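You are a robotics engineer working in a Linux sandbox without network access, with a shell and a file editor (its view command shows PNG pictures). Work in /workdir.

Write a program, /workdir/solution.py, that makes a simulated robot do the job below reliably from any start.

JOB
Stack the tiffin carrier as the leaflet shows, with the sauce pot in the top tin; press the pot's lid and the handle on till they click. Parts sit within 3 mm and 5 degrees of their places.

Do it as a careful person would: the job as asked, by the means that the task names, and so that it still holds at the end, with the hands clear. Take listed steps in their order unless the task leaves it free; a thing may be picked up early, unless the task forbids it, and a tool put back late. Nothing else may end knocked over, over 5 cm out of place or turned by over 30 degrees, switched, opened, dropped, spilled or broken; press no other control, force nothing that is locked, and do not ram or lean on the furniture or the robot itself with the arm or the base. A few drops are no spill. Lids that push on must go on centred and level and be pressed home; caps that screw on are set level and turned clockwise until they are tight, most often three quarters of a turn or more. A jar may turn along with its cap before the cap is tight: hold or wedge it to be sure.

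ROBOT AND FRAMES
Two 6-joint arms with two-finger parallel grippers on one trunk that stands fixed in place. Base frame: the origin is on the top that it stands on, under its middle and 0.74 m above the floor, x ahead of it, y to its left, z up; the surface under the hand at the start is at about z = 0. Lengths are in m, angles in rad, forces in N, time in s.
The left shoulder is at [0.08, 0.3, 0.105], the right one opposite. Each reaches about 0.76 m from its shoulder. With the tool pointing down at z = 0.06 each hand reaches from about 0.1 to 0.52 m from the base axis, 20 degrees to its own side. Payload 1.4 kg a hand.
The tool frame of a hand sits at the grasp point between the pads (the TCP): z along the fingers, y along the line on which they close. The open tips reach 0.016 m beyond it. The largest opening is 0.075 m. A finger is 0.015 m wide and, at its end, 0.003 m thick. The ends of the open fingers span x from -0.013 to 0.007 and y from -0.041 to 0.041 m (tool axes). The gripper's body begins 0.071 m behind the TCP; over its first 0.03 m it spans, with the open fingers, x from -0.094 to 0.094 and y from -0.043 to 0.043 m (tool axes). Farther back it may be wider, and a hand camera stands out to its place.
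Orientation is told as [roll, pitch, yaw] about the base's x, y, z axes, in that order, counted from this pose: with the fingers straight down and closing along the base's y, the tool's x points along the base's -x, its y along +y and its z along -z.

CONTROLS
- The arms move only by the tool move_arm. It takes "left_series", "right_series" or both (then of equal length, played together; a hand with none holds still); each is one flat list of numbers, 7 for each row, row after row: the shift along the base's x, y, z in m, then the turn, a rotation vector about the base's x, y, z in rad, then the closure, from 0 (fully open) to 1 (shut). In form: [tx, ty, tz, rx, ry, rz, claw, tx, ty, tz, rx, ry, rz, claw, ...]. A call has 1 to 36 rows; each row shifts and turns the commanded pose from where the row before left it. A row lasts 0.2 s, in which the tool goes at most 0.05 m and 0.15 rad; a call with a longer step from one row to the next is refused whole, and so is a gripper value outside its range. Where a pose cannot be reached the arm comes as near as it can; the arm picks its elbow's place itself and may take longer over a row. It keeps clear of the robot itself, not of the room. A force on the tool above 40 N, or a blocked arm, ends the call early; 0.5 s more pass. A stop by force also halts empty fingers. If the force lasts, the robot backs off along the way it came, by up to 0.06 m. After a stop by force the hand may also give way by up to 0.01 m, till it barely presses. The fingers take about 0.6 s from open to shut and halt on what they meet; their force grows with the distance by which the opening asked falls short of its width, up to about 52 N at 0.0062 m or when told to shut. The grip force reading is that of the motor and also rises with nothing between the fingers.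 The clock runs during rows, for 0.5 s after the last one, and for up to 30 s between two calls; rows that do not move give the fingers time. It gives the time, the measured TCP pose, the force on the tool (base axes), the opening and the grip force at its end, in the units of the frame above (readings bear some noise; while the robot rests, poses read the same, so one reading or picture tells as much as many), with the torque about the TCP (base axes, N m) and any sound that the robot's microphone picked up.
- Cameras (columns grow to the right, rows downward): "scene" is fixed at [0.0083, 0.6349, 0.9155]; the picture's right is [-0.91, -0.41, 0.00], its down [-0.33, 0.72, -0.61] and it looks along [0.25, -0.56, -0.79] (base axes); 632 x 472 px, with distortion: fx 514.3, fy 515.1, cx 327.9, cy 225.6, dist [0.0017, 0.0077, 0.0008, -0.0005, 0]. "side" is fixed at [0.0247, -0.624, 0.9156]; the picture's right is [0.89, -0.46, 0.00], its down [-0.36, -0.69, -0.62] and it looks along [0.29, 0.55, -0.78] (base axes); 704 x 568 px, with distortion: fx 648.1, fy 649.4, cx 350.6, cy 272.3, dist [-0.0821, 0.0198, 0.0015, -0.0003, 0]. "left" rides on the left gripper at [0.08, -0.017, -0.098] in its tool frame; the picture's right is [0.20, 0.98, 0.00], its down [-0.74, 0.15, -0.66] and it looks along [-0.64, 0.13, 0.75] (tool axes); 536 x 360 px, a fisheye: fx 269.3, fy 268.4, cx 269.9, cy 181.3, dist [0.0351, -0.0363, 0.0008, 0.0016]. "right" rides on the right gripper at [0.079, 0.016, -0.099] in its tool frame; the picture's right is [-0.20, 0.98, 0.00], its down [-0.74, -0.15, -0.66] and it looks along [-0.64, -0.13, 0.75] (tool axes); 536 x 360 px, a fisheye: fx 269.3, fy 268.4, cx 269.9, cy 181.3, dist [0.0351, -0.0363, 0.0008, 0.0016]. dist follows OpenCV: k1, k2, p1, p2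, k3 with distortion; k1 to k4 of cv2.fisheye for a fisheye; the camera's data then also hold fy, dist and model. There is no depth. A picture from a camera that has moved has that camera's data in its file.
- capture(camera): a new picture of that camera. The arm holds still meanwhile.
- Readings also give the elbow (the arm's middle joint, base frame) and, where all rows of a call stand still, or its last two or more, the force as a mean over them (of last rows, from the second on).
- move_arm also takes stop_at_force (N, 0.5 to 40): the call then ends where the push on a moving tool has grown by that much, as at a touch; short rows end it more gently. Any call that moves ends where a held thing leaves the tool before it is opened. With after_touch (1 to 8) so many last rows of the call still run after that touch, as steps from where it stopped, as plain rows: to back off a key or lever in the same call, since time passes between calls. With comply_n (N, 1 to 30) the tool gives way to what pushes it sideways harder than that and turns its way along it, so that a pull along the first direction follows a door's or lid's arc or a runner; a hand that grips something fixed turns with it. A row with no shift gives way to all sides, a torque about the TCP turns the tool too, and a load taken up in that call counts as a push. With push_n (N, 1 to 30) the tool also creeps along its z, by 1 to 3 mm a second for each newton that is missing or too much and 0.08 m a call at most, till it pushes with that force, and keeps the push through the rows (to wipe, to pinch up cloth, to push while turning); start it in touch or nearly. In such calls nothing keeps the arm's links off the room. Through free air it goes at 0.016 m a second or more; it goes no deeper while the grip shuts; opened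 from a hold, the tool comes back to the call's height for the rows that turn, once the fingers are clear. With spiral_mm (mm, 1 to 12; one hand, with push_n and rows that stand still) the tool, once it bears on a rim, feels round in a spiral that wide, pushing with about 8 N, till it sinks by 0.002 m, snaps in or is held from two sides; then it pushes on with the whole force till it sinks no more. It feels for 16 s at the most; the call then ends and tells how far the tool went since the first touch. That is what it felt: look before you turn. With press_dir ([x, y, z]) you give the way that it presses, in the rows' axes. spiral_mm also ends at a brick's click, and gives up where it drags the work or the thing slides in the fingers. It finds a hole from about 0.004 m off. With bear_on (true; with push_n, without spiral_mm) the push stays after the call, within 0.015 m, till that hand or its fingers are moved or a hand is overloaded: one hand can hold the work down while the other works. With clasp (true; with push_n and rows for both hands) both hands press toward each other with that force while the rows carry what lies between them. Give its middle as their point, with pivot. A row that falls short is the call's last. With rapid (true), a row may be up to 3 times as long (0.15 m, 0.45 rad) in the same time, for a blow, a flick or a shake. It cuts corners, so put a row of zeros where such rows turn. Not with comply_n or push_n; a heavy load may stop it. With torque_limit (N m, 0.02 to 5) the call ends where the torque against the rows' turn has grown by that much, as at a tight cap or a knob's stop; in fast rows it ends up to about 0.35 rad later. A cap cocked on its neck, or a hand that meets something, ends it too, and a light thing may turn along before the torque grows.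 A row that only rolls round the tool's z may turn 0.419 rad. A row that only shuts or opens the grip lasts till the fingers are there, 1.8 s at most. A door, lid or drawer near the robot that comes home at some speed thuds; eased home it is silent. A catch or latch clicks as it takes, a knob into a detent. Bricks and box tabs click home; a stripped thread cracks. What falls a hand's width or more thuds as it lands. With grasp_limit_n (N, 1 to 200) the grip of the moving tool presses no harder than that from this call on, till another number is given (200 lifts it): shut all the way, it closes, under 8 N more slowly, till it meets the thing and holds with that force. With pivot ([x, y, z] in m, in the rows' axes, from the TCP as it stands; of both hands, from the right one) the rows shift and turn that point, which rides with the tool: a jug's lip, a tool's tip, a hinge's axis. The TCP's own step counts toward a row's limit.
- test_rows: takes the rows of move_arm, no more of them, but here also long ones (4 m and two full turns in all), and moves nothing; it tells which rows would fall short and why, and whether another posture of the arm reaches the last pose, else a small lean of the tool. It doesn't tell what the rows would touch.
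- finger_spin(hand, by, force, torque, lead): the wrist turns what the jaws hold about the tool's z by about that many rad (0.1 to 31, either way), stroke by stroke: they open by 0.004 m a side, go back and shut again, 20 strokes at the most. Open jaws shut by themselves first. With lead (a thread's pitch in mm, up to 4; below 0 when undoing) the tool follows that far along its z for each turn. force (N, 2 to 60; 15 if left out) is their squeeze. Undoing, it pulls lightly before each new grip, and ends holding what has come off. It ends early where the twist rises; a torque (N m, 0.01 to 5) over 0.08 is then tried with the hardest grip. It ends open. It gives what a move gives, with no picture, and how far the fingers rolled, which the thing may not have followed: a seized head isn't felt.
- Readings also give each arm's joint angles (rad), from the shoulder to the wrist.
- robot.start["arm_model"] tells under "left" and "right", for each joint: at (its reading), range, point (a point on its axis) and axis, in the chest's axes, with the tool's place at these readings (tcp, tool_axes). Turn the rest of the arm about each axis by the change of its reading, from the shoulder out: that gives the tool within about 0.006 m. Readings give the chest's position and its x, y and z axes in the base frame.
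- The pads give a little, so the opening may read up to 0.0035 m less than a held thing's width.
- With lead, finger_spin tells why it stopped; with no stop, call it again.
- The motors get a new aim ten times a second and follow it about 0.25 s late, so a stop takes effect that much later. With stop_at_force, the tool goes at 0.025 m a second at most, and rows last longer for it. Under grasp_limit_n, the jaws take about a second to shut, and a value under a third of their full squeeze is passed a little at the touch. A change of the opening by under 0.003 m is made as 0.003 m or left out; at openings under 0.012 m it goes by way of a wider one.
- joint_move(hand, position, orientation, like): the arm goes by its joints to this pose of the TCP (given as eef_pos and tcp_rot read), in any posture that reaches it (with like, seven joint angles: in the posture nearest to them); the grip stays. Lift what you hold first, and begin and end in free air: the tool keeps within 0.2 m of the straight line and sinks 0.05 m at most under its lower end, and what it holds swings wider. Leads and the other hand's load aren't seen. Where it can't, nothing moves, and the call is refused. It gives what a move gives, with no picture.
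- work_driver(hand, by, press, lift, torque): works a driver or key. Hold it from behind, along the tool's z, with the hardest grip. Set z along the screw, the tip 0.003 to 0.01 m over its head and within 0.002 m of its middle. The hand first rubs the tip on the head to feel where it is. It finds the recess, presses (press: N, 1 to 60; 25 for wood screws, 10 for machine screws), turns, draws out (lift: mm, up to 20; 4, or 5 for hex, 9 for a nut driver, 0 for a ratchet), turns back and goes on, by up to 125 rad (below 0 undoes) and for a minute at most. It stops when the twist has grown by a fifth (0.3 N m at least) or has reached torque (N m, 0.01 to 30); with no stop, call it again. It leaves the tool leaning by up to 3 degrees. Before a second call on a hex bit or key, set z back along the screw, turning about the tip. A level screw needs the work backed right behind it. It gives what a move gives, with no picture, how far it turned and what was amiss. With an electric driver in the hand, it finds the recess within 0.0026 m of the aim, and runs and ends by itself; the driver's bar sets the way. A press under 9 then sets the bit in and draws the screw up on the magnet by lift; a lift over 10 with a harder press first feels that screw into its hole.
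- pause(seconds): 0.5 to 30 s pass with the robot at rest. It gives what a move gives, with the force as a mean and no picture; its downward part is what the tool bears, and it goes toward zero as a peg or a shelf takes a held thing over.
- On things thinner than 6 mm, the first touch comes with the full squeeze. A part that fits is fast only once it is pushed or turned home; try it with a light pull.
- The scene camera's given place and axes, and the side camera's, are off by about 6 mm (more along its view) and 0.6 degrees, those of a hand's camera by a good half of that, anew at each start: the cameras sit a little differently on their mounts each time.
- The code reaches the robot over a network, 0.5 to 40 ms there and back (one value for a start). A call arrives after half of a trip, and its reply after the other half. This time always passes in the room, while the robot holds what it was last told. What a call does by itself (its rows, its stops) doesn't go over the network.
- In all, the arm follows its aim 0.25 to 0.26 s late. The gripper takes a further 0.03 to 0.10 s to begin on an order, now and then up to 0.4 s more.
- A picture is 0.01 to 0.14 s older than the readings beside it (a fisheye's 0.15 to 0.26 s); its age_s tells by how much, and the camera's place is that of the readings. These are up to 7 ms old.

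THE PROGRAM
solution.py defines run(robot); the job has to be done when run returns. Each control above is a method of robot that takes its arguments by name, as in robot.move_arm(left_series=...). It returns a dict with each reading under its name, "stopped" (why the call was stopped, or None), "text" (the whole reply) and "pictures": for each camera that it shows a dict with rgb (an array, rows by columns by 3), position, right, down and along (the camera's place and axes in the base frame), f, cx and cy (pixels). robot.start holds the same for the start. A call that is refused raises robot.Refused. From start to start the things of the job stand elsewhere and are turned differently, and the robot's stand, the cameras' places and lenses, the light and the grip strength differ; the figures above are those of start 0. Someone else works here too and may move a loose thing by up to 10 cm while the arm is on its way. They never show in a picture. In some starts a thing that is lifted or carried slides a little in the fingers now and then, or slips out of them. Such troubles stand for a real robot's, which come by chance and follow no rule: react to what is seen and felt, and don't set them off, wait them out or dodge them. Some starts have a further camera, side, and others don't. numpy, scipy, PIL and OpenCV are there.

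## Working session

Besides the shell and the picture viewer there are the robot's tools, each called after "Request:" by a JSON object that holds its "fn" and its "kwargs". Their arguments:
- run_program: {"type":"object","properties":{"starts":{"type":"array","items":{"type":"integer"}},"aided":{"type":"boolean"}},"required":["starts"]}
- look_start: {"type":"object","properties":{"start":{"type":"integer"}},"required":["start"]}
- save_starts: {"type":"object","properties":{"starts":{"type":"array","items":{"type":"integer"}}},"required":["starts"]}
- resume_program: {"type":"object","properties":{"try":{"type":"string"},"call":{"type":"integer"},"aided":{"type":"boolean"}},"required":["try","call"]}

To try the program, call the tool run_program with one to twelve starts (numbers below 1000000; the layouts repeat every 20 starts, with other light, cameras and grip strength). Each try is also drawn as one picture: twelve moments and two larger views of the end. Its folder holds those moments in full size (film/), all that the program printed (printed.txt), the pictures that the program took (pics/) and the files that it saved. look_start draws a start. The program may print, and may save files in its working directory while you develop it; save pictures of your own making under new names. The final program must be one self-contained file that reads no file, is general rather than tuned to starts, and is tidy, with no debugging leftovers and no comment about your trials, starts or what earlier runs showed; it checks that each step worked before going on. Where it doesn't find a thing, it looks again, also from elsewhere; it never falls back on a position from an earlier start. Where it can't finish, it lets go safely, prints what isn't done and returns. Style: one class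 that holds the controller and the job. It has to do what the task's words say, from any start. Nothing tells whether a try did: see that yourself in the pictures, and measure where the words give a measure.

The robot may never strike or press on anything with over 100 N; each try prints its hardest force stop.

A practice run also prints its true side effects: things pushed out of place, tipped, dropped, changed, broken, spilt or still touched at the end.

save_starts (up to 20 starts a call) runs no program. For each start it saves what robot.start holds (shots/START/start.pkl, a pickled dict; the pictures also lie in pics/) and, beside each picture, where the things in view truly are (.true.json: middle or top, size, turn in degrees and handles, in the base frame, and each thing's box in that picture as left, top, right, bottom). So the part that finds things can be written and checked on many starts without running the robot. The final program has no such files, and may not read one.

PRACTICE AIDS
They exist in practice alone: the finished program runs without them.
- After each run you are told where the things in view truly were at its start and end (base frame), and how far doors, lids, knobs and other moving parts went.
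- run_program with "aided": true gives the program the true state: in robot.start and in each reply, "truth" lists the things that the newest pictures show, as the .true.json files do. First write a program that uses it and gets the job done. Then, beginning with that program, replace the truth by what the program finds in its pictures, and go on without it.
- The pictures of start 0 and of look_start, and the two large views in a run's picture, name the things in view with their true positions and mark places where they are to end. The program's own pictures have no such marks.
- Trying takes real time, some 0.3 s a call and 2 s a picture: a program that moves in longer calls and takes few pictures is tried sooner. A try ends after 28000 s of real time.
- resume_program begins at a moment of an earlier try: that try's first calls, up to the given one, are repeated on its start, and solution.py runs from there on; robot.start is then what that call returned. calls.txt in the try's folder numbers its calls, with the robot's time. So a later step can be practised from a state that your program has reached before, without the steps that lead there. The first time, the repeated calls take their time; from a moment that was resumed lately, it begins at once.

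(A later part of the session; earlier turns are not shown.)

```bash
cd /workdir && cat src/b_see.py src/c_find.py
```

```text
class TiffinJob:
    """The controller of both arms and the job that it does."""

    def __init__(self, robot):
        self.robot = robot
        self.mishaps = (Trouble, robot.Refused, np.linalg.LinAlgError)
        self.reading = robot.start
        self.lenses = dict(robot.start['pictures'])
        self.random = np.random.default_rng(0)
        self.posture = {hand: self.read_joints(hand) for hand in SIDE}
        self.mount = {hand: inv(self.read_tool(hand)) @ camera_pose(self.lenses[hand]) for hand in SIDE}
        self.opening = dict.fromkeys(SIDE, OPEN)
        self.at_rest = True
        self.holder = {}
        self.hints = {name: [] for name in SHAPES}
        self.misses = dict.fromkeys(SHAPES, 0)
        self.done = []
        self.clicked = set()
        self.setbacks = 0
        self.balance = {}
        self.value, self.index, self.cov = {}, {}, np.zeros((0, 0))
        for camera in self.lenses:
            if camera in SIDE:
                self.believe((camera, 'root'), np.zeros(6), spread(10, 7, 0.8, 0.3))
                self.believe((camera, 'joints'), np.zeros(6), np.diag(np.square([.7, 1, 1.5, 3, 2, 3])) * DEG ** 2)
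                self.believe((camera, 'mount'), np.zeros(6), spread(3.5, 3.5, 0.4, 0.4))
                self.believe((camera, 'play'), np.zeros(6), self.play(camera))
            else:
                self.believe((camera, 'mount'), np.zeros(6), spread(6, 10, 0.7, 0.7))
        for camera, picture in self.lenses.items():
            self.balance[camera] = self.grey_of(picture)

    # ------------------------------------------------------------ what is believed

    def believe(self, key, value, cov):
        """Sets six numbers of the filter afresh: a part's pose, or errors of an arm or camera."""
        if key not in self.index:
            self.index[key] = len(self.cov) + np.arange(6)
            self.cov = np.pad(self.cov, (0, 6))
        at = self.index[key]
        self.value[key] = value
        self.cov[at, :] = self.cov[:, at] = 0
        self.doubt(key, cov)

    def doubt(self, key, cov):
        self.cov[np.ix_(self.index[key], self.index[key])] += cov

    def play(self, hand):
        """How much the tool strays from what the arm's steady errors explain."""
        return spread(1.3, 1.3, 0.4, 0.4) if hand in self.holder.values() else spread(0.6, 0.6, 0.15, 0.15)

    def age_play(self, hand, travel):
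        """The play that was measured in an arm's joints holds only near where it was measured."""
        key, kept = (hand, 'play'), 0.95 * np.exp(-travel / 0.15)
        self.value[key] = self.value[key] * kept
        self.cov[self.index[key], :] *= kept
        self.cov[:, self.index[key]] *= kept
        self.doubt(key, (1 - kept ** 2) * self.play(hand))

    def read_tool(self, hand):
        T = shift(self.reading[hand + '_eef_pos'])
        T[:3, :3] = Rotation.from_euler('xyz', self.reading[hand + '_tcp_rot']).as_matrix()
        return T @ FINGERS_DOWN

    def read_joints(self, hand):
        """The joint angles that go with the tool's reading, which is the finer one of the two."""
        rough = np.delete(self.reading[hand + '_joint angles'], 2) - [0, 0, 0, 0, np.pi / 2, 0]
        rough[[0, 4, 5]] *= -SIDE[hand]
        fine = joints_for(hand, self.read_tool(hand))
        return fine if np.abs(fine - rough).max() < 0.1 else rough

    def gap(self, hand):
        return self.reading[hand + '_finger_gap']

    def root_error(self, hand):
        return shift(arm_root(hand)) @ pose(self.value[hand, 'root']) @ shift(-arm_root(hand))

    def tool(self, hand, q=None):
        """Where the tool truly is at joint readings q (the present ones if left out)."""
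        q = self.posture[hand] if q is None else q
        arm = tool_at(hand, q + self.value[hand, 'joints'])
        return self.root_error(hand) @ arm @ pose(self.value[hand, 'play'])

    def joints_to(self, hand, T):
        """The joint readings at which the tool truly is at T."""
        arm = inv(self.root_error(hand)) @ T @ inv(pose(self.value[hand, 'play']))
        return joints_for(hand, arm) - self.value[hand, 'joints']

    def camera_on_tool(self, hand):
        return pose(self.value[hand, 'mount']) @ self.mount[hand]

    def camera(self, camera):
        """Where a camera truly is."""
        if camera in SIDE:
            return self.tool(camera) @ self.camera_on_tool(camera)
        return camera_pose(self.lenses[camera]) @ pose(self.value[camera, 'mount'])

    def part(self, name):
        """Where a part is believed to be. A held one rides with its hand, a stacked one with the frame."""
        if name not in self.value:
            raise Trouble(f'the {name} part is lost from sight')
        if name in self.holder:
            return self.tool(self.holder[name]) @ self.value[name]
        return self.value['frame'] @ self.value[name] if name in self.done else self.value[name]

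    def known(self):
        return [name for name in SHAPES if name in self.value]

    def nudge(self, key, by):
        self.value[key] = self.value[key] @ pose(by) if key in SHAPES else self.value[key] + by

    def linearise(self, camera, name):
        """A part's pose in a camera's axes (the base's for None), and its slope in the filter."""
        def relative():
            return inv(self.camera(camera)) @ self.part(name) if camera else self.part(name)
        T = relative()
        slope = np.zeros((6, len(self.cov)))
        for key in list(self.value):
            if key in (name, name in self.done and 'frame') or key[0] in (camera, self.holder.get(name)):
                kept = self.value[key]
                for column, by in zip(self.index[key], np.eye(6) * 1e-5):
                    self.nudge(key, by)
                    slope[:, column] = step_of(inv(T) @ relative()) / 1e-5
                    self.value[key] = kept
        return T, slope

    def surprise(self, camera, name, seen, weight):
        """How badly a measured pose, with its weight matrix, agrees with what is believed."""
        T, slope = self.linearise(camera, name)
        miss = weight @ step_of(inv(T) @ seen)
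        return miss @ np.linalg.solve(weight @ slope @ self.cov @ slope.T @ weight.T + np.eye(len(weight)), miss)

    def fuse(self, camera, name, seen, weight):
        """Takes in a measured pose of a part with its weight matrix."""
        before, change = dict(self.value), np.zeros(len(self.cov))
        for _ in range(2):
            T, slope = self.linearise(camera, name)
            slope = weight @ slope
            scatter = slope @ self.cov @ slope.T + np.eye(len(weight))
            gain = np.linalg.solve(scatter, slope @ self.cov).T
            change = gain @ (weight @ step_of(inv(T) @ seen) + slope @ change)
            self.value = dict(before)
            for key in before:
                self.nudge(key, change[self.index[key]])
        self.cov = self.cov - gain @ scatter @ gain.T
        self.cov = (self.cov + self.cov.T) / 2

    # ------------------------------------------------------------ pictures

    def grey_of(self, picture):
        """The colour of the grey work top in a picture."""
        spots = np.array([[x, y, 0] for x in np.arange(0.15, 0.55, 0.01) for y in np.arange(-0.5, 0.5, 0.01)])
        uv = pixels(picture, placed(inv(camera_pose(picture)), spots))
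        uv = uv[in_picture(picture, uv)].astype(int)
        rgb = picture['rgb'][uv[:, 1], uv[:, 0]] + 5.0
        rgb = rgb[rgb.mean(1) > 0.7 * np.median(rgb.mean(1))]
        return np.median(rgb / rgb.mean(1, keepdims=True), 0)

    def prepare(self, camera, picture):
        """Adds brightness and colour channels and their slopes to a picture."""
        rgb = cv2.GaussianBlur((picture['rgb'] / self.balance[camera]).astype(np.float32), (0, 0), 0.6)
        opponent = np.array([[1 / 3, .707, .408], [1 / 3, -.707, .408], [1 / 3, 0, -.816]], np.float32)
        channels = rgb @ opponent
        channels /= max(np.percentile(channels[..., 0], 60), 20)
        smooth = cv2.GaussianBlur(channels, (0, 0), 0.6)
        return dict(picture, camera=camera, channels=channels, maps={},
                    chroma=cv2.GaussianBlur(np.log(rgb + 10) @ opponent[:, 1:], (0, 0), 1.0),
                    slopes=[cv2.Sobel(smooth, -1, dx, 1 - dx, ksize=1) / 2 for dx in (1, 0)])

    def snap(self, camera):
        self.settle()
        return self.prepare(camera, self.robot.capture(camera=camera)['pictures'][camera])

    @staticmethod
    def response(change, cue):
        """How much a change of the channels, going outward, looks like an edge of this kind."""
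        if cue == 'any':
            return np.sqrt(np.square(change).sum(-1))
        dark, _, paint = cue.rpartition(' on ')
        if paint == 'dark':
            return change[..., 0]
        hue = PAINTS[paint][0] * DEG
        gain = change[..., 1] * float(np.cos(hue)) + change[..., 2] * float(np.sin(hue))
        if dark:
            return change[..., 0] + np.maximum(gain, 0)
        return -gain * (2.0 if paint in ('cream', 'pink', 'wood') else 1.3)

    def edge_map(self, view, cue, blur):
        """Edge strength, up to 255, for each of 16 outward directions, blurred by so many pixels."""
        if (cue, blur) not in view['maps']:
            if blur:
                maps = [cv2.GaussianBlur(m, (0, 0), blur) for m in self.edge_map(view, cue, 0)]
            else:
                dx, dy = view['slopes']
                ways = [self.response(dx * float(c) + dy * float(s), cue) for c, s, _ in circle(16)]
                maps = [np.maximum(ways[i] - 1.5 * np.maximum(ways[i - 4], ways[i - 12]), 0) for i in range(16)]
                maps = [(255 * m / (m + 0.025)).astype(np.uint8) for m in maps]
            view['maps'][cue, blur] = np.array(maps)
        return view['maps'][cue, blur]

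    @staticmethod
    def painted(view, paint, uv, faded=1.0):
        """Which of these pixels have a paint's colour."""
        inside = in_picture(view, uv, 1)
        u, v = np.moveaxis(np.where(inside[..., None], uv + 0.5, 0).astype(int), -1, 0)
        if paint == 'dark':
            return inside & (view['channels'][v, u, 0] < 0.75)
        hue, width, least, most = PAINTS[paint]
        a, b = np.moveaxis(view['chroma'][v, u], -1, 0)
        off = (np.arctan2(b, a) / DEG - hue + 180) % 360 - 180
        return inside & (np.abs(off) <= width) & (np.hypot(a, b) >= faded * least) & (np.hypot(a, b) < most)

    def hidden_by(self, name, T, eye, points, grow):
        """Which points a part at pose T hides from the eye."""
        eye, points = placed(inv(T), eye[None])[0], placed(inv(T), points)
        hidden = np.any([hides(planes, eye, points, grow) for planes in SHAPES[name]['solids']], 0)
        if 'hollow' in SHAPES[name] and eye[2] > SHAPES[name]['hollow'][1] * MM:
            radius, top, _ = np.array(SHAPES[name]['hollow']) * MM
            through = eye + (points - eye) * ((top - eye[2]) / (points[:, 2] - eye[2] - 1e-9))[:, None]
            hidden &= np.maximum(np.hypot(*through.T[:2]), np.hypot(*points.T[:2]) - 0.5 * MM) > radius
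        return hidden

    def hidden_by_arm(self, hand, eye, points, own):
        """Which points an arm hides from the eye, which may be its own camera."""
        back = inv(self.tool(hand))
        near, far = placed(back, eye[None])[0], placed(back, points)
        hidden = np.any([hides(planes, near, far, 1.5 * MM) for planes in hand_solids(round(self.gap(hand), 3))], 0)
        balls = self.arm_balls(hand, self.posture[hand])
        balls = balls[-sum(map(len, LINK_BALLS)) - (0 if own else 5):]
        ray = points - eye
        t = ((balls[:, :3] - eye) @ ray.T / np.square(ray).sum(1)).clip(0, 1)
        miss = np.linalg.norm(eye + t[..., None] * ray - balls[:, None, :3], axis=2)
        return hidden | (miss < 0.85 * balls[:, 3:]).any(0)

    def in_sight(self, camera, spots, but=None):
        """Which spots a camera sees, with no arm or known part before them."""
        T = self.camera(camera)
        seen = in_picture(self.lenses[camera], pixels(self.lenses[camera], placed(inv(T), spots)))
        for name in self.known():
            if name != but:
                seen &= ~self.hidden_by(name, self.part(name), T[:3, 3], spots, 0.7 * MM)
        for hand in SIDE:
            seen &= ~self.hidden_by_arm(hand, T[:3, 3], spots, hand == camera)
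        return seen

    def visible(self, view, name, T, points):
        """Which points of a part, at pose T in the camera's axes, face the camera, and which are in sight."""
        facing = ~self.hidden_by(name, T, np.zeros(3), placed(T, points), -0.8 * MM)
        return facing, facing & self.in_sight(view['camera'], placed(self.camera(view['camera']) @ T, points), name)

    def samples(self, view, name, T, which='edges'):
        """The visible edge samples of a part: pixels, outward normals, and how the pixels move with it."""
        points, tangents, outward, cues, pitch = outline(SHAPES[name][which], inv(T)[:3, 3])
        uv = pixels(view, placed(T @ pose(np.vstack([np.zeros(6), np.eye(6) * 1e-5])), points))
        motion = np.moveaxis(uv[1:] - uv[0], 0, -1) / 1e-5
        along, out = [(motion[..., :3] @ way[..., None])[..., 0] for way in (tangents, outward)]
        normals = unit(along[:, ::-1] * [1, -1])
        normals *= np.where((normals * out).sum(1) < 0, -1, 1)[:, None]
        weights = np.minimum(np.linalg.norm(along, axis=1) * pitch / 3, 1.5)
        facing, keep = self.visible(view, name, T, points)
        return dict(uv=uv[0][keep], motion=motion[keep], normals=normals[keep], cues=cues[keep],
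                    slope=(normals[:, None] @ motion)[keep, 0], weights=weights[keep],
                    share=weights[keep].sum() / min(weights.sum(), 1.4 * weights[facing].sum() + 1))

    def edge_score(self, view, seen, steps, blur):
        """The mean edge strength under the samples, for each of many small moves of their part."""
        rows, columns = view['rgb'].shape[:2]
        way = np.round(np.arctan2(*seen['normals'].T[::-1]) * 8 / np.pi).astype(int) % 16
        total, thin = np.zeros(len(steps)), 1 + len(way) // 150
        for cue in sorted(set(seen['cues'])):
            k = np.flatnonzero(seen['cues'] == cue)[::thin]
            u, v = [(steps @ seen['motion'][k, i].T + seen['uv'][k, i] + 0.5).astype(int).clip(0, size - 1)
                    for i, size in enumerate((columns, rows))]
            total += self.edge_map(view, cue, blur)[way[k], v, u] @ seen['weights'][k]
        return total * thin / 255 / (seen['weights'].sum() + 3)

    def align(self, view, name, T, cov, which='edges', tries=1):
        """Searches round pose T, as far as cov allows, and yields good matches of the outline."""
        seen, prior = self.samples(view, name, T, which), inv(cov)
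        if len(seen['uv']) < 12:
            return

        def draw(seen, about, cov, count, blur):
            steps = self.random.normal(size=(count, 6)) @ np.linalg.cholesky(cov).T
            steps[0] = 0
< truncated lines 288-362 >
...3], ways[:, sizes > 1e-3]
        free = ways @ (ways.T @ floor @ (pull - information @ change) / sizes)
        support = self.support(view, dict(seen, uv=seen['uv'] + seen['motion'] @ change))
        marks = self.marks_support(view, name, T) if which == 'edges' else 1.0
        return dict(pose=T, measured=last @ pose(change + floor @ free),
                    weight=np.sqrt(sizes / (1 + sizes))[:, None] * ways.T @ inv(floor),
                    support=support, marks=marks, merit=support + 0.25 * marks,
                    share=seen['share'], length=seen['weights'].sum())

    def best_fit(self, view, name, T, cov, which='edges', tries=1):
        """The best of several fits near pose T, or None."""
        best = None
        for start in self.align(view, name, T, cov, which, tries):
            fit = self.refine(view, name, start, cov, which)
            if fit and (best is None or fit['merit'] > best['merit']):
                best = fit
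                if fit['support'] > 0.88:
                    break
        return best

    def has_colours(self, view, name, T):
        """Whether the visible patches of a part have the colours that they should."""
        eye = inv(T)[:3, 3]
        for paint, patch in SHAPES[name].get('patches', {}).items():
            if name == 'handle':
                patch = patch + unit((eye - patch) * [0, 1, 1]) * 9 * MM
            else:
                patch = placed(spin('z', np.arctan2(eye[1], eye[0])), patch)
            if name == 'lid' and eye[2] < 0.6 * np.hypot(*eye[:2]):
                patch = placed(spin('z', np.arctan2(eye[1], eye[0])), wall_patch(24.4, 4, 10))
            patch = patch[self.visible(view, name, T, patch)[1]]
            from_above = paint in TINS + ('white',) and np.hypot(*eye[:2]) < patch[:, 0].max(initial=0) + 0.2 * eye[2]
            hits = self.painted(view, paint, pixels(view, placed(T, patch)), 0.7)
            if len(patch) > 1 and not from_above and hits.mean() < 0.4:
                return False
        return True

    def convincing(self, view, name, fit, least, beyond_doubt=1.0):
        """Whether enough of a fit lies on edges; short of beyond_doubt, its colours count too."""
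        return (fit is not None and fit['length'] > 12 and fit['support'] > least
                and (fit['support'] > beyond_doubt or self.has_colours(view, name, fit['pose'])))

    def proven(self, view, name, fit):
        """Whether a fit is good enough to stand without anything known before."""
        return (self.convincing(view, name, fit, PROOF[name]) and fit['share'] > 0.6 and fit['marks'] > 0.4
                and np.linalg.norm(fit['pose'][:3, 3]) < FARTHEST[name])

    def track(self, view, name, slack):
        """Measures a part near where it is believed to be; slack is how far it may have moved.
        Gives the fit, False if the part is not there, or None if the picture cannot tell."""
        camera = view['camera']
        T, slope = self.linearise(camera, name)
        seen = self.samples(view, name, T)
        if seen['share'] < 0.25 or seen['weights'].sum() < 14 or np.linalg.norm(T[:3, 3]) > FARTHEST[name] + 0.06:
            return None
        near = 2 * slope @ self.cov @ slope.T + spread(0.7, 0.7, 0.7, 0.7)
        unsure = name not in self.holder and reach_of(seen, near) > 7
        fits = []
        for cov in (near, near + slack):
            fit = self.best_fit(view, name, T, cov, tries=3)
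            plain = PROOF[name] - (0.16 if name in self.holder else 0.06)
            if self.proven(view, name, fit) if unsure else self.convincing(view, name, fit, PROOF[name] - 0.16, plain):
                fits.append(fit)
                if fit['support'] > PROOF[name] and name not in self.holder:
                    break
        if not fits:
            return False if seen['share'] > 0.45 and not unsure else None
        fit = fits[-1] if fits[-1]['merit'] > fits[0]['merit'] + 0.025 else fits[0]
        measure = camera, name, fit['measured'], fit['weight']
        if self.surprise(*measure) > 25:
            weak = fit['support'] < PROOF[name] - 0.08 or fit['marks'] < 0.28
            if weak or unsure or (fit['share'] < 0.4 and name not in self.holder):
                return None
            self.doubt((camera, 'play'), self.play(camera))
            self.doubt(name, slack)
            if self.surprise(*measure) > 20:
                self.doubt(name, 10 * slack)
        self.fuse(*measure)
        return fit

    # ------------------------------------------------------------ finding things

    def resting_poses(self, name):
        """The ways a part can lie on the top, about the spot where its colour or disc is."""
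        if name == 'handle':
            lying = shift([0, -48 * MM, 13 * MM]) @ spin('x', -95 * DEG)
            return [(np.eye(4), np.pi), (lying, 2 * np.pi)]
        if name == 'pot' == self.next_part() and self.setbacks:
            return [(np.eye(4), 0), (shift([0, 13 * MM, 23 * MM]) @ spin('x', 98 * DEG), 2 * np.pi),
                    (shift(UP * 27 * MM) @ spin('x', np.pi), 0)]
        return [(np.eye(4), SHAPES[name].get('turn', 0))]

    def ring_score(self, view, middles, radii, cue):
        """For each middle, the mean edge strength along level circles round it."""
        back, score = inv(self.camera(view['camera'])).astype(np.float32), np.zeros(len(middles))
        for out, radius in zip(circle(24), itertools.cycle(radii)):
            uv, ahead = [pixels(view, placed(back, (middles + radius * MM * out + way).astype(np.float32)))
                         for way in (0, MM * np.cross(UP, out))]
            way = np.round(np.arctan2(*(ahead - uv).T[::-1]) * 8 / np.pi).astype(int) + 4
            inside = in_picture(view, uv)
            u, v = np.where(inside[:, None], uv + 0.5, 0).astype(int).T
            score += inside * self.edge_map(view, cue, 2)[way % 16, v, u]
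        return score / 24 / 255

    def colour_score(self, view, name, rest, grid):
        """For each spot of the grid, how much of a part's colour is seen over it."""
        camera = self.camera(view['camera'])
        if name == 'frame':
            return in_picture(view, pixels(view, placed(inv(camera), grid))) * 1.0
        if toppled(name, rest):
            uv = pixels(view, placed(inv(camera), grid + 18 * MM * UP)).astype(np.float32)
            light = cv2.remap(view['channels'][..., 0], uv, None, cv2.INTER_LINEAR, borderMode=cv2.BORDER_REPLICATE)
            board = in_picture(view, uv) & (np.abs(grid[..., 0] - self.part('frame')[0, 3] + 0.03) < 0.1)
            light = (light / np.median(np.append(light[board], 1)) - 1.1).clip(0, 0.3)
            light *= self.painted(view, 'white', uv)
            return 5 * np.subtract(*[cv2.GaussianBlur(light, (0, 0), size * MM / GRID) for size in (14, 24)])
        paint, patch = next(iter(SHAPES[name]['patches'].items()))
        middle = placed(rest, patch).mean(0)
        spots = grid + unit((camera[:3, 3] - grid) * [1, 1, 0]) * middle[0] + middle[2] * UP
        hits = self.painted(view, paint, pixels(view, placed(inv(camera), spots)))
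        size = {'pot': 8, 'lid': 12, 'handle': 12}.get(name, 20) * MM
        score = cv2.GaussianBlur(hits.astype(np.float32), (0, 0), size / GRID)
        return score * (score >= 0.1)

    def likely_spots(self, view, name, rest, count):
        """Places on the top where the picture hints at the part, the best first."""
        xs, ys = np.arange(0.08, 0.68, GRID), np.arange(-0.58, 0.66, GRID)
        grid = np.stack(np.meshgrid(xs, ys, [BOARD], indexing='ij'), -1)[:, :, 0]
        score, eye = self.colour_score(view, name, rest, grid), self.camera(view['camera'])[:3, 3]
        for other in self.known():
            if other not in (name, 'leaflet', 'frame') and other not in self.holder:
                keep_off = 0.05 if other in TINS + ('cover',) else 0.02
                score[np.linalg.norm((grid - self.part(other)[:3, 3])[..., :2], axis=2) < keep_off] = 0
        if view['camera'] in SIDE:
            score[np.linalg.norm(grid - eye, axis=2) > 0.7] = 0
        if 'leaflet' in self.value:
            score[score > 0] *= ~self.hidden_by('leaflet', self.part('leaflet'), eye, grid[score > 0] + 0.02 * UP, 0)
        middles, least = grid[score > 0], 0.1
        if name == 'frame':
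            score[score > 0] = (self.ring_score(view, middles + 3 * MM * UP, [56], 'any')
                                - 1.5 * self.ring_score(view, middles + 3 * MM * UP, [38, 18, 30], 'any'))
            least = 0.03
        elif name in TINS + ('cover',):
            height, radius, cue = (6, 55, 'cream') if name == 'cover' else (43, 55.4, 'dark on ' + name)
            rim = self.ring_score(view, middles + height * MM * UP, [radius], cue)
            score[score > 0] = score[score > 0] ** 0.3 * rim
            least = 0.04
        found = []
        while len(found) < count and score.max() > least:
            found.append(grid[np.unravel_index(score.argmax(), score.shape)])
            score[np.linalg.norm(grid - found[-1], axis=2) < 0.03] = 0
        return found

    def camera_doubt(self, camera, name, T):
        """How unsure the camera's own pose leaves a part that is truly at T."""
        kept = dict(self.value), self.cov.copy(), dict(self.index)
        self.believe(name, T, np.zeros((6, 6)))
        slope = self.linearise(camera, name)[1]
        cov = slope @ self.cov @ slope.T
        self.value, self.cov, self.index = kept
        return cov

    def best_turn(self, view, name, T, which, span, blur, about=np.eye(4)):
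        """Turns a part about the z axis of another frame in it till its edges match best."""
        options = T @ about @ spin('z', np.arange(0, span, 6 * DEG)) @ inv(about)
        scores = []
        for option in options:
            seen = self.samples(view, name, option, which)
            scores.append(self.edge_score(view, seen, np.zeros((1, 6)), blur)[0] * seen['share'] ** 0.2)
        return options[np.argmax(scores)]

    def fit_at(self, view, name, spot, rest, span):
        """Fits a part that the picture shows at a spot of the top, turned any way."""
        back = inv(self.camera(view['camera']))
        T = back @ shift(spot)
        tilt = {'pot': 11, 'lid': 9, 'frame': 0.3, 'handle': 3}.get(name, 4)
        wide = self.camera_doubt(view['camera'], name, shift(spot)) + spread(60, 3, tilt, 5 if name == 'handle' else 1)
        across = np.linalg.svd(inv(T)[None, :3, 3])[2][1:] @ np.eye(3, 6)
        wide = inv(inv(wide) + across.T @ across / ((7 if name in TINS else 5) * MM) ** 2)
        near, unturned = spread(1.5, 1.5, 2, 4), spread(0, 0, 0, 30)
        if name == 'handle':
            T = self.best_turn(view, name, T @ rest, 'edges', span, 3, inv(rest))
            turn = np.kron(np.eye(2), (inv(T) @ back)[:3, :3])
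            return self.best_fit(view, name, T, turn @ wide @ turn.T + spread(2, 2, 2, 2), tries=4)
        if toppled(name, rest):
            starts = T @ spin('z', np.arange(0.1, span + 0.2, 20 * DEG)) @ rest
            fits = [self.best_fit(view, name, start, spread(8, 8, 6, 1), tries=2) for start in starts]
            fits = [fit for fit in fits if fit and fit['support'] > 0.78]
            return max(fits, key=lambda fit: fit['support'], default=None)
        if 'body' not in SHAPES[name]:
            return self.best_fit(view, name, T, wide, tries=8)
        fit = self.best_fit(view, name, T, wide, 'body', 4)
        if not self.convincing(view, name, fit, 0.55):
            return None
        if name == 'frame':
            T = self.best_turn(view, name, back @ shift((inv(back) @ fit['pose'])[:3, 3]), 'marks', span, 3)
            turn = np.kron(np.eye(2), (inv(T) @ back)[:3, :3])
            near = turn @ inv(inv(wide + unturned) + fit['weight'].T @ fit['weight'] / 16) @ turn.T
            near[5, :] = near[:, 5] = 0
            return self.best_fit(view, name, T, near + spread(1, 1, 1, 4), tries=4)
        return self.best_fit(view, name, self.best_turn(view, name, fit['pose'], 'marks', span, 1), near)

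    def fits_on_stack(self, view, name):
        """Fits of a part that may have come to rest in or over its place."""
        place = inv(self.camera(view['camera'])) @ self.place_of(name)[0]
        heights = range(0, STEPS[name]['entry'], 16) if self.setbacks else []
        cov = spread(3 if name in TINS else 9, 7, 5, 2)
        return [self.best_fit(view, name, place @ shift(UP * height * MM), cov, tries=2) for height in heights]

    def detect(self, view, name):
        """Looks for a part anywhere on the top; where the picture only hints at it, that is noted."""
        eye, fits = self.camera(view['camera'])[:3, 3], []
        for rest, span in self.resting_poses(name):
            spots = self.likely_spots(view, name, rest, 3)
            self.hints[name] += spots[:2]
            for spot in spots:
                if np.linalg.norm(spot - eye) < FARTHEST[name] + 0.04:
                    fits.append(self.fit_at(view, name, spot, rest, span))
                    if self.proven(view, name, fits[-1]):
                        break
        if name == self.next_part() and 'frame' in self.value:
            fits += self.fits_on_stack(view, name)
        fits = [fit for fit in fits if self.proven(view, name, fit)]
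        if not fits:
            return None
        fit = max(fits, key=lambda f: f['support'])
        self.adopt(view, name, fit)
        return fit

    def adopt(self, view, name, fit):
        """Starts the belief about a part from one fit."""
        T = self.camera(view['camera']) @ fit['pose']
        self.believe(name, T, spread(40, 40, 15, 15))
        if tilt_of(T) < 30 * DEG and T[2, 3] < 0.035:
            level = shift(T[:3, 3] * [1, 1, 0] + UP * (5 * MM if name == 'leaflet' else BOARD)) @ spin('z', yaw_of(T))
            height, tilt = {'frame': (0.3, 0.1), 'leaflet': (2, 0.5)}.get(name, (4, 10))
            self.fuse(None, name, level, np.diag([0, 0, 1 / (height * MM), 1 / (tilt * DEG), 1 / (tilt * DEG), 0])[2:5])
        self.fuse(view['camera'], name, fit['measured'], fit['weight'] * (0.1 if name == 'leaflet' else 1))
        self.hints[name], self.misses[name] = [], 0

    def detect_leaflet(self, view):
        """Looks for the leaflet's stand, which the arms have to keep off, behind the frame."""
        back, frame = inv(self.camera(view['camera'])), self.part('frame')[:3, 3]
        fits = []
        for dx, dy in itertools.product((0.11, 0.16), (-0.08, 0, 0.08)):
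            T = shift([frame[0] + dx, frame[1] + dy, 5 * MM])
            wide = self.camera_doubt(view['camera'], 'leaflet', T) + spread(22, 2, 0.5, 4)
            fit = self.best_fit(view, 'leaflet', back @ T, wide, tries=2)
            if self.proven(view, 'leaflet', fit):
                fits.append(fit)
        if fits:
            self.adopt(view, 'leaflet', max(fits, key=lambda f: f['support']))
            self.hints = {name: [] for name in SHAPES}
        return bool(fits)
```

```bash
cd /workdir && cat src/d_plan.py src/e_move.py src/f_look.py
```

```text
    # ------------------------------------------------------------ planning

    @contextlib.contextmanager
    def imagine(self, postures):
        """Lets the arms stand in other postures for a while, in thought only."""
        real = self.posture
        self.posture = {**real, **postures}
        try:
            yield
        finally:
            self.posture = real

    def held(self, hand):
        return next((name for name, holder in self.holder.items() if holder == hand), None)

    def arm_balls(self, hand, q, gap=None):
        """Balls (x, y, z, radius) that cover an arm, the gripper's first."""
        gap = self.gap(hand) if gap is None else gap
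        links = self.root_error(hand) @ np.array(arm_links(hand, q + self.value[hand, 'joints']))
        groups = zip(links[[3, 0, 1, 2]], [hand_balls(hand, gap)] + LINK_BALLS)
        return np.concatenate([np.concatenate([placed(T, b[:, :3]), np.broadcast_to(
            b[:, 3:], T.shape[:-2] + (len(b), 1))], -1) for T, b in groups], -2)

    def loaded_balls(self, hand, q):
        """Balls that cover an arm and what it holds."""
        balls, name = self.arm_balls(hand, q), self.held(hand)
        if name is None:
            return balls
        skin = placed(self.tool(hand, q) @ self.value[name], SHAPES[name]['skin'])
        return np.concatenate([balls, np.concatenate([skin, 0 * skin[..., :1]], -1)], -2)

    def part_distance(self, name, points):
        """How far points are from a part, as far as that is under a hand's width."""
        shape, local = SHAPES[name], placed(inv(self.part(name)), points)
        distance = np.full(points.shape[:-1], 0.2)
        near = np.abs(local).max(-1) < {'leaflet': 1, 'frame': 0.32}.get(name, 0.18)
        local = local[near]
        outside = np.min([depth_outside(planes, local) for planes in shape.get('bulk', shape['solids'])], 0)
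        if 'hollow' in shape:
            radius, _, floor = np.array(shape['hollow']) * MM
            outside = np.maximum(outside, np.minimum(radius - np.hypot(*local.T[:2]), local[:, 2] - floor))
        distance[near] = outside
        return distance

    def clearance(self, hand, balls, ignore=(), floor=BOARD, crowd=()):
        """For each posture's balls, the least distance to the parts, the room and the robot."""
        points, radii = balls[..., :3], balls[..., 3]
        height = points[..., 2] - floor
        if ignore:
            height[:, BLADE_BALLS] = 1
        rooms = np.min([height] + [depth_outside(planes, points) + 0.02 * (radii > 0.044) for planes in FIXTURES], 0)
        rooms[:, HAND_BALLS:HAND_BALLS + 2] = 1
        rooms = [rooms] + [self.part_distance(name, points) for name in self.known()
                           if name not in ignore and name not in self.holder]
        if 'frame' in self.value:
            rooms.append(np.maximum(0.56 - np.abs(points[..., 1] - self.part('frame')[1, 3]), points[..., 2] - 0.08))
        if 'frame' not in self.value or 'leaflet' not in self.value:
            front = self.part('frame')[0, 3] + 0.12 if 'frame' in self.value else 0
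            rooms.append(np.maximum(depth_outside(TALL_THINGS, points), front - points[..., 0]))
        room = np.delete(np.min(rooms, 0) - radii, HAND_BALLS, 1).min(-1)
        others = np.vstack([self.loaded_balls(OTHER[hand], self.posture[OTHER[hand]]), *crowd]
                           + [[*arm_root(OTHER[hand])[:2], 0.04, 0.06]])
        room = np.minimum(room, self.ball_gaps(balls, others) - 0.008)
        own_base = np.broadcast_to([*arm_root(hand)[:2], 0.04, 0.06], (len(balls), 1, 4))
        own = np.concatenate([balls[:, HAND_BALLS:HAND_BALLS + 8], own_base], 1)
        front = np.delete(balls, np.arange(HAND_BALLS, HAND_BALLS + sum(map(len, LINK_BALLS))), 1)
        return np.minimum(room, self.ball_gaps(front, own))

    def ball_gaps(self, first, second):
        """For each set of balls in first, its least distance to the second balls."""
        if len(first) > 40:
            second = np.broadcast_to(second, (len(first),) + second.shape[-2:])
            return np.concatenate([self.ball_gaps(first[i:i + 40], second[i:i + 40]) for i in range(0, len(first), 40)])
        first, second = first.astype(np.float32), np.swapaxes(second, -1, -2).astype(np.float32)
        a, b = first[..., :3], second[..., :3, :]
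        squares = np.square(a).sum(-1, keepdims=True) + np.square(b).sum(-2, keepdims=True) - 2 * a @ b
        return (np.sqrt(np.abs(squares)) - first[..., 3:] - second[..., 3:, :]).min((-1, -2))

    def leg(self, hand, start, end, level):
        """Postures from start to end: by the joints, or with the tool on a straight line."""
        t = np.linspace(0, 1, 2 + int(travel_of(end - start) / 0.012))[:, None]
        if not level:
            return start + t * (end - start)
        first = self.tool(hand, start)
        return self.joints_to(hand, moved(first, t * gap_between(first, self.tool(hand, end))))

    def route(self, hand, goal, level):
        """A clear way to a posture as a list of legs, or None; a level one keeps the load upright."""
        ends = np.array([self.posture[hand], goal])
        end_room = self.clearance(hand, self.loaded_balls(hand, ends), floor=0.05) - 2 * MM
        end_tools, least_room = self.tool(hand, ends), min(0.11, *joint_room(ends)) - 0.02

        def advance(start, end):
            """How far an arm gets on the way between two postures, and whether that is all of it."""
            q = self.leg(hand, start, end, level)
            away = np.linalg.norm(self.tool(hand, q)[:, None, :3, 3] - end_tools[:, :3, 3], axis=2)
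            needed = np.minimum((end_room + 8 * margin * away).min(1), margin)
            clear = (joint_room(q) > least_room) & (np.abs(np.diff(q, axis=0, prepend=q[:1])).max(1) < 0.25)
            clear &= self.clearance(hand, self.loaded_balls(hand, q), floor=0.05) > needed
            return (end, True) if clear.all() else (q[max(clear.argmin() - 2, 0)], False)

        def via(scatter):
            t, noise = self.random.uniform(-0.3, 1.3, 1).clip(0, 1), self.random.normal(size=6) * scatter
            if not level:
                return ends[0] + t * (ends[1] - ends[0]) + noise * [0.4, 0.4, 0.4, 0.5, 0.5, 0.6]
            step = t * gap_between(*end_tools[::-1]) * [1, 1, 1, 0, 0, 1] + noise * [0.1, 0.1, 0.06, 0, 0, 0.6]
            return self.joints_to(hand, moved(end_tools[1], step))

        for margin in (0.025, 0.014, 0.005):
            way = self.connect(ends, advance, via)
            if way:
                return [self.leg(hand, start, end, level) for start, end in zip(way, way[1:])]
        return None

    @staticmethod
    def connect(ends, advance, via):
        """Grows a tree of clear moves from either end till they meet; gives the corners of the way."""
        trees = [[[ends[0]]], [[ends[1]]]]
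        for turn in range(240):
            target = via(0.4 + turn / 160) if turn else ends[1]
            if turn and joint_room(target) < 0.1:
                continue
            for tree in trees[::(-1) ** turn]:
                branch = min(tree, key=lambda corners: travel_of(corners[-1] - target))
                target, met = advance(branch[-1], target)
                tree.append(branch + [target])
            if met:
                corners = trees[0][-1] + trees[1][-1][-2::-1]
                way = corners[:1]
                while len(corners) > 1:
                    skip = next((i for i in range(len(corners) - 1, 1, -1) if advance(corners[0], corners[i])[1]), 1)
                    corners = corners[skip:]
                    way.append(corners[0])
                return way
        return None

    def vantages(self, hand, spot, sight, distances, elevations, crowd=()):
        """Postures from which a hand's camera sees a spot, the best first. The function sight
        tells, for an arm that is imagined there, how good the view is."""
        draw, count = self.random.uniform, 30000
        camera = (shift(spot) @ spin('z', draw(0, 2 * np.pi, count))
                  @ spin('y', (90 + draw(*elevations, count)) * DEG) @ shift(-UP * draw(*distances, (count, 1)))
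                  @ spin('z', draw(0, 2 * np.pi, count)) @ spin('y', draw(-25, 25, count) * DEG)
                  @ spin('x', -draw(8, 22, count) * DEG))
        q = self.joints_to(hand, camera @ inv(self.camera_on_tool(hand)))
        q, rest = q[:0], q[joint_room(q) > 0.12]
        while len(rest) and len(q) < 100:
            some, rest = rest[:500], rest[500:]
            room = self.clearance(hand, self.loaded_balls(hand, some), floor=0.05, crowd=crowd)
            q = np.vstack([q, some[room > 0.03]])
        effort = travel_of(q - self.posture[hand]) + 0.5 * travel_of(q - PARK)
        scored = []
        for i in np.argsort(effort)[:60]:
            with self.imagine({hand: q[i]}):
                scored.append((sight() - 0.15 * effort[i], i))
        return [q[i] for _, i in sorted(scored, reverse=True)]

    def share_seen(self, camera, name):
        view = dict(self.lenses[camera], camera=camera)
        return self.samples(view, name, inv(self.camera(camera)) @ self.part(name))['share']

    def place_of(self, name):
        """Where a part belongs, turned in each of the ways that fit."""
        step = STEPS[name]
        below = self.part(step['on'])
        level = shift(placed(below, UP[None] * step['height'] * MM)[0]) @ spin('z', yaw_of(self.part('frame')))
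        return level @ like_turns(name)

    def way_in(self, name, place):
        """A part's poses before the rods, over its place, and on down into it."""
        across = self.part('frame')[:3, 1]
        hover = STEPS[name]['hover'] * MM * UP
        offsets = [hover + 4 * MM * UP - 0.06 * across * np.sign(across[0])] + [hover * t for t in np.linspace(1, 0, 5)]
        return np.array([shift(offset) @ place for offset in offsets])

    def backed_off(self, name, tool, by):
        """Tool poses from which open fingers can go straight to a grasp, or leave it."""
        return tool @ shift(-UP * by) if name == 'handle' else shift(UP * by) @ tool

    def ease(self, hand, name, tools, finger_room):
        """How easily an arm goes through rows of tool poses: 1 is with room to spare, under 0 not at all."""
        q = self.joints_to(hand, tools)
        ease = np.interp(joint_room(q).min(0), [-3, 0, 0.1, 0.3], [-20, 0, 0.6, 1])
        able = ease > 0
        if able.any():
            with self.imagine({OTHER[hand]: PARK}):
                balls = self.arm_balls(hand, q[:, able].reshape(-1, 6), (STEPS[name]['width'] + finger_room) * MM)
                room = self.clearance(hand, balls, ignore=(name,)).reshape(len(q), -1).min(0)
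            ease[able] = np.minimum(ease[able], (room + 2 * MM) / 0.014 - 0.4 * (1 - ease[able]))
        return ease - 0.03 * np.abs(q[-1, ..., 3:]).sum(-1)

    def ease_of_taking(self, hand, name, part, grasps):
        """For each like turn of a part that lies at this pose and each grasp, the ease and the tool's pose."""
        tools = part @ like_turns(name)[:, None] @ grasps
        ease = self.ease(hand, name, np.array([shift(UP * 0.05) @ tools, self.backed_off(name, tools, 0.045),
                                               self.backed_off(name, tools, 0.02), tools]), TAKING_ROOM)
        if name not in TINS:
            ease = np.minimum(ease, 2.5 - np.abs(tools[..., 2, 1]) / np.sin(15 * DEG))
            ease -= 0.5 * np.abs(tools[..., 2, 1])
        return ease, tools

    def ease_of_placing(self, hand, name, grasps):
        """For each like turn of a part's place and each grasp, the ease of setting it in."""
        tools = self.way_in(name, self.place_of(name))[:, :, None] @ grasps
        ease = self.ease(hand, name, np.concatenate([self.backed_off(name, tools[-1:], 0.022), tools]), LEAVING_ROOM)
        if 'click' in STEPS[name]:
            q = self.joints_to(hand, tools[-1])
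            pressing = q + lead_for(hand, q, HARDEST_PRESS * np.eye(6)[2])
            ease = np.minimum(ease, 0.4 + joint_room(pressing) / 0.2)
        return ease

    def choose_grasp(self, name, part):
        """The ease, the hand and the tool's pose on the part that suit both taking it from this
        pose and placing it; where nothing suits both, those that suit taking it."""
        options, fallen = [], toppled(name, part)
        grasps = TOPPLED_GRASPS if fallen else STEPS[name]['grasps']
        for hand in SIDE:
            taking, tools = self.ease_of_taking(hand, name, part, grasps)
            placing = -1 if fallen else self.ease_of_placing(hand, name, grasps).max(0)
            both = np.minimum(taking, placing)
            merit = both + 0.1 * (taking + placing) - 0.3 * grasps[:, 2, 2] * (name != 'handle')
            alone = taking.clip(None, 0.3) + 0.3 * tilt_of(grasps) if fallen else taking - tools[..., 2, 2]
            merit = np.where(both > 0.1, merit, alone - 10)
            merit += self.random.normal(size=merit.shape) * 0.03 * min(self.setbacks, 3)
            best = np.unravel_index(merit.argmax(), merit.shape)
            options.append((merit[best], taking[best], both[best], hand, inv(part) @ tools[best]))
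        return max(options, key=lambda option: option[0])[1:]

    # ------------------------------------------------------------ moving

    def note(self, reply):
        """Takes in the readings of a reply."""
        self.reading, self.at_rest = reply, True
        if any(sound in str(reply.get('heard')) for sound in ('click', 'snap')):
            self.clicked.add(self.next_part())
        for hand in SIDE:
            q = self.read_joints(hand)
            travel = travel_of(q - self.posture[hand])
            self.posture[hand] = q
            if travel > 0.3 * MM:
                self.age_play(hand, travel)
                self.at_rest = False

    def settle(self):
        """Waits till the arms have come to rest."""
        for _ in range(8):
            if not self.at_rest:
                self.note(self.robot.pause(seconds=0.5))

    def send(self, hand, steps, **options):
        """Plays rows of shifts and turns; tells whether all of them ran."""
        rows = np.column_stack([steps, np.full(len(steps), 1 - self.opening[hand] / OPEN)])
        for first in range(0, len(rows), 36):
            self.note(self.robot.move_arm(**{hand + '_series': rows[first:first + 36].ravel().tolist()}, **options))
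            if self.reading['stopped'] or 'out of reach' in self.reading['text']:
                return False
        return True

    def follow(self, hand, legs, pace, **options):
        """Moves along legs of postures by so much a row, easing into and out of each."""
        steps = []
        for q in legs:
            along = np.concatenate([[0], np.cumsum(travel_of(np.diff(q, axis=0)) + 1e-9)])
            turn = np.linalg.norm(gap_between(*tool_at(hand, np.array([q[:-1], q[1:]])))[:, 3:], axis=1).sum()
            count = int(max(along[-1] / pace, turn / (4 * pace))) + 1
            speeds = np.array([0.5] + [1] * count + [0.5, 0.2]) if count > 1 else np.ones(1)
            marks = np.concatenate([[0], np.cumsum(speeds)]) * along[-1] / speeds.sum()
            tools = tool_at(hand, np.stack([np.interp(marks, along, joint) for joint in q.T], 1))
            for step in gap_between(tools[:-1], tools[1:]):
                pieces = int(max(np.linalg.norm(step[:3]) / 0.045, np.linalg.norm(step[3:]) / 0.14)) + 1
                steps += [step / pieces] * pieces
            steps.append(np.zeros(6))
        ran = self.send(hand, np.array(steps), **options)
        self.settle()
        return ran

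    def travel(self, hand, goal):
        """Takes an arm to a posture through free air. Its load is kept level; only if there is
        no such way, and nothing can spill, it may swing."""
        for _ in range(4):
            if travel_of(goal - self.posture[hand]) < 0.02:
                return
            name = self.held(hand)
            legs = name and self.route(hand, goal, True)
            if not legs and (name not in TINS + ('pot',) or tilt_of(self.part(name)) > 30 * DEG):
                legs = self.route(hand, goal, False)
            if not legs:
                raise Trouble(f'the {hand} arm finds no clear way')
            self.follow(hand, legs, 0.016 if name else 0.025)
            self.check_hold(hand)
        raise Trouble(f'the {hand} arm does not get where it should')

    def glide(self, hand, target, pace=0.008, **options):
        """Moves the tool on a straight line to a true pose."""
        q = self.leg(hand, self.posture[hand], self.joints_to(hand, target), True)
        q[0] = self.posture[hand]
        return self.follow(hand, [q], pace, **options)

    def wrench(self, hand):
        force = self.reading.get(hand + '_mean force', self.reading[hand + '_force'])
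        return np.concatenate([force, self.reading[hand + '_torque']])

    def creep(self, hand, target, within, firmness=8):
        """Glides to a pose and makes up for what the soft joints leave out. Gives False if
        something holds the tool back with more than firmness."""
        free = self.wrench(hand)
        for _ in range(5):
            miss = gap_between(self.tool(hand), target)
            if np.linalg.norm(miss[:3]) < within and np.linalg.norm(miss[3:]) < within / 0.07:
                break
            self.glide(hand, target, stop_at_force=2 * firmness)
            self.check_hold(hand)
            force = self.wrench(hand)[:3]
            if min(np.linalg.norm(force - free[:3]), np.linalg.norm(force)) > firmness:
                self.relieve(hand, self.posture[hand], free)
                return False
        return True

    def relieve(self, hand, aim, free):
        """Takes back the joints' aims till the tool barely presses on what it has met."""
        for _ in range(4):
            felt = self.wrench(hand) - free
            if np.linalg.norm(felt[:3]) < 3.5:
                return
            last, aim = aim, aim - 0.8 * lead_for(hand, self.posture[hand], felt)
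            self.follow(hand, [self.leg(hand, last, aim, False)], 0.012)

    def touch_down(self, hand, steps):
        """Lowers the tool little by little till what it holds stands on something."""
        free = self.wrench(hand)[2]
        for _ in range(steps):
            self.glide(hand, shift(-3 * MM * UP) @ self.tool(hand))
            if self.wrench(hand)[2] - free > 2.5:
                return

    def press(self, hand, name):
        """Pushes straight down through the middle of a part, harder step by step, till it clicks.
        The joints' aims are led so that no force goes sideways."""
        aim, height = self.posture[hand], self.tool(hand)[2, 3]
        free, felt = self.wrench(hand), np.zeros(6)
        push = np.concatenate([UP, np.cross((self.part(name) - self.tool(hand))[:3, 3], UP)])
        for force in np.linspace(0, HARDEST_PRESS, 9)[1:]:
            if name in self.clicked or height - self.tool(hand)[2, 3] > 0.02:
                break
            last, aim = aim, aim + lead_for(hand, self.posture[hand], force * push - felt)
            if not self.follow(hand, [self.leg(hand, last, aim, False)], 0.006):
                break
            felt = force * push + (self.wrench(hand) - free - force * push) * (0.7 if force > 8 else 0)
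        self.relieve(hand, aim, free)

    def set_fingers(self, hand, opening, **options):
        self.opening[hand] = opening
        self.send(hand, np.zeros((3, 6)), **options)
        self.settle()

    def park(self, hand):
        if not self.held(hand):
            self.travel(hand, PARK)

    # ------------------------------------------------------------ looking

    def slack(self, name):
        """How far a part may have moved unnoticed."""
        if name in self.holder:
            return spread(4, 4, 5, 5)
        if name in self.done:
            return spread(1.5, 1, 1.5, 2)
        return spread(3, 0.2, 0.1, 3) if name == 'frame' else spread(4, 2, 3, 4)

    def look(self, camera, names):
        """Takes a picture and measures these parts in it, the nearest first; gives view and fits."""
        view, fits = self.snap(camera), {}
        eye = self.camera(camera)[:3, 3]
        names = [name for name in names if name in self.value and name != 'leaflet' and camera in SIDE]
        names.sort(key=lambda n: np.linalg.norm(self.part(n)[:3, 3] - eye) + 0.1 * (n in ('frame', 'handle')))
        for name in names:
            fits[name] = self.track(view, name, self.slack(name))
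        return view, fits

    def scan(self, camera, wanted=None):
        """Measures all known parts in a new picture and looks for those that are missing."""
        view, fits = self.look(camera, self.known())
        for name in PROOF:
            lost = fits.get(name) is False or (name == wanted and not fits.get(name))
            if fits.get(name):
                self.misses[name] = 0
            elif name == 'leaflet':
                fits[name] = name in self.value or ('frame' in self.value and self.detect_leaflet(view))
            elif (lost or name not in self.value) and name not in self.holder and name not in self.done:
                self.misses[name] += lost
                fits[name] = self.detect(view, name)
                if self.misses[name] > 1 and not (name == 'frame' and self.done):
                    self.value.pop(name, None)
        return fits

    def go_and_see(self, hand, spot, sight, distances, elevations, crowd=()):
        """Takes a hand's camera to the best vantage on a spot that it can get to."""
        if self.opening[hand] != OPEN:
            self.set_fingers(hand, OPEN)
        for posture in self.vantages(hand, spot, sight, distances, elevations, crowd)[:3]:
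            with contextlib.suppress(Trouble):
                self.travel(hand, posture)
                return
        raise Trouble(f'the {hand} camera finds no vantage')

    def overlook(self, hand, spot, radius, wanted=None):
        """Looks at the ground round a spot from a new side."""
        ring = np.vstack([spot + UP * height + circle(12) * radius * share
                          for share, height in ((0.4, 0.03), (1, 0), (1, 0.05))])
        if wanted in ('frame', 'leaflet'):
            ring = np.vstack([ring, ring + UP * 0.2])
        last = self.camera(hand)[:3, 3]

        def sight():
            eye = self.camera(hand)[:3, 3]
            return (self.in_sight(hand, ring, wanted).mean() - 0.5 * (np.linalg.norm(eye - last) < 0.07)
                    - 0.7 * np.linalg.norm(eye - spot))

        self.park(OTHER[hand])
        self.go_and_see(hand, ring.mean(0), sight, (0.14 + radius, 0.24 + radius), (35, 62))
        return self.scan(hand, wanted)

    def spot_to_try(self, name):
        """Where to look for a part: where it was, where pictures hinted at it, or anywhere."""
        radius = 0.04 if name in ('pot', 'lid') else 0.08
        if name in self.value:
            return self.part(name)[:3, 3], radius
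        if name == 'leaflet':
            return self.part('frame')[:3, 3] + [0.2, 0, 0], 0.22
        middle = self.part('frame')[1, 3] if 'frame' in self.value else 0.05
        taken = [self.part(other)[:3, 3] for other in self.known() if other != 'leaflet']
        hints = np.array([hint for hint in self.hints[name] if abs(hint[1] - middle) < 0.54
                          and all(np.linalg.norm(hint - spot) > 0.06 for spot in taken)])
        if not len(hints):
            return self.random.uniform([0.22, middle - 0.44, 0], [0.5, middle + 0.44, 0]), 0.13
        close = np.linalg.norm(hints[:, None] - hints, axis=2) < 0.06
        close = close[close.sum(1).argmax()]
        self.hints[name] = list(hints[~close])
        return hints[close].mean(0), radius + 0.01

    def find(self, name, attempts=16):
        """Gets a good look at a part, searching for it if need be."""
        for attempt in range(attempts):
            if attempt % 4 == 2 or not (attempt or self.hints[name] or name in self.value):
                self.scan_from_afar()
                if name == 'leaflet' and name in self.value:
                    return
            spot, radius = self.spot_to_try(name)
            hand = 'left' if spot[1] > 0.15 * (attempt > 0) * (-1) ** attempt else 'right'
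            with contextlib.suppress(Trouble):
                if self.overlook(OTHER[hand] if self.held(hand) else hand, spot, radius, name).get(name):
                    return
        raise Trouble(f'the {name} part is not to be found')

    def scan_from_afar(self):
        """Draws the free arms back and scans the pictures of the fixed cameras."""
        for hand in SIDE:
            with contextlib.suppress(Trouble):
                self.park(hand)
        for camera in self.lenses:
            if camera not in SIDE:
                self.scan(camera)

    def survey(self):
        """Draws the arms back and looks for all the parts."""
        for hand in SIDE:
            self.follow(hand, [self.leg(hand, self.posture[hand], PARK, False)], 0.025)
        self.scan_from_afar()
        for hand in SIDE:
            for x, y in ((0.42, 0.33), (0.34, 0.08)):
                with contextlib.suppress(Trouble):
                    self.overlook(hand, np.array([x, y * SIDE[hand], 0]), 0.15)
        if 'frame' not in self.value:
            self.find('frame')
        for hand in SIDE:
            self.tie_to_frame(hand)
        for name in ('leaflet', *STEPS):
            if name not in self.value:
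                with contextlib.suppress(Trouble):
                    self.find(name, 5)

    def tie_to_frame(self, hand):
        """Shows the frame to a hand's camera, which calibrates that arm for work at the stack."""
        for _ in range(4):
            if 'frame' not in self.value:
                self.find('frame')
            with contextlib.suppress(Trouble):
                if self.overlook(hand, self.part('frame')[:3, 3], 0.08, 'frame').get('frame'):
                    return
```

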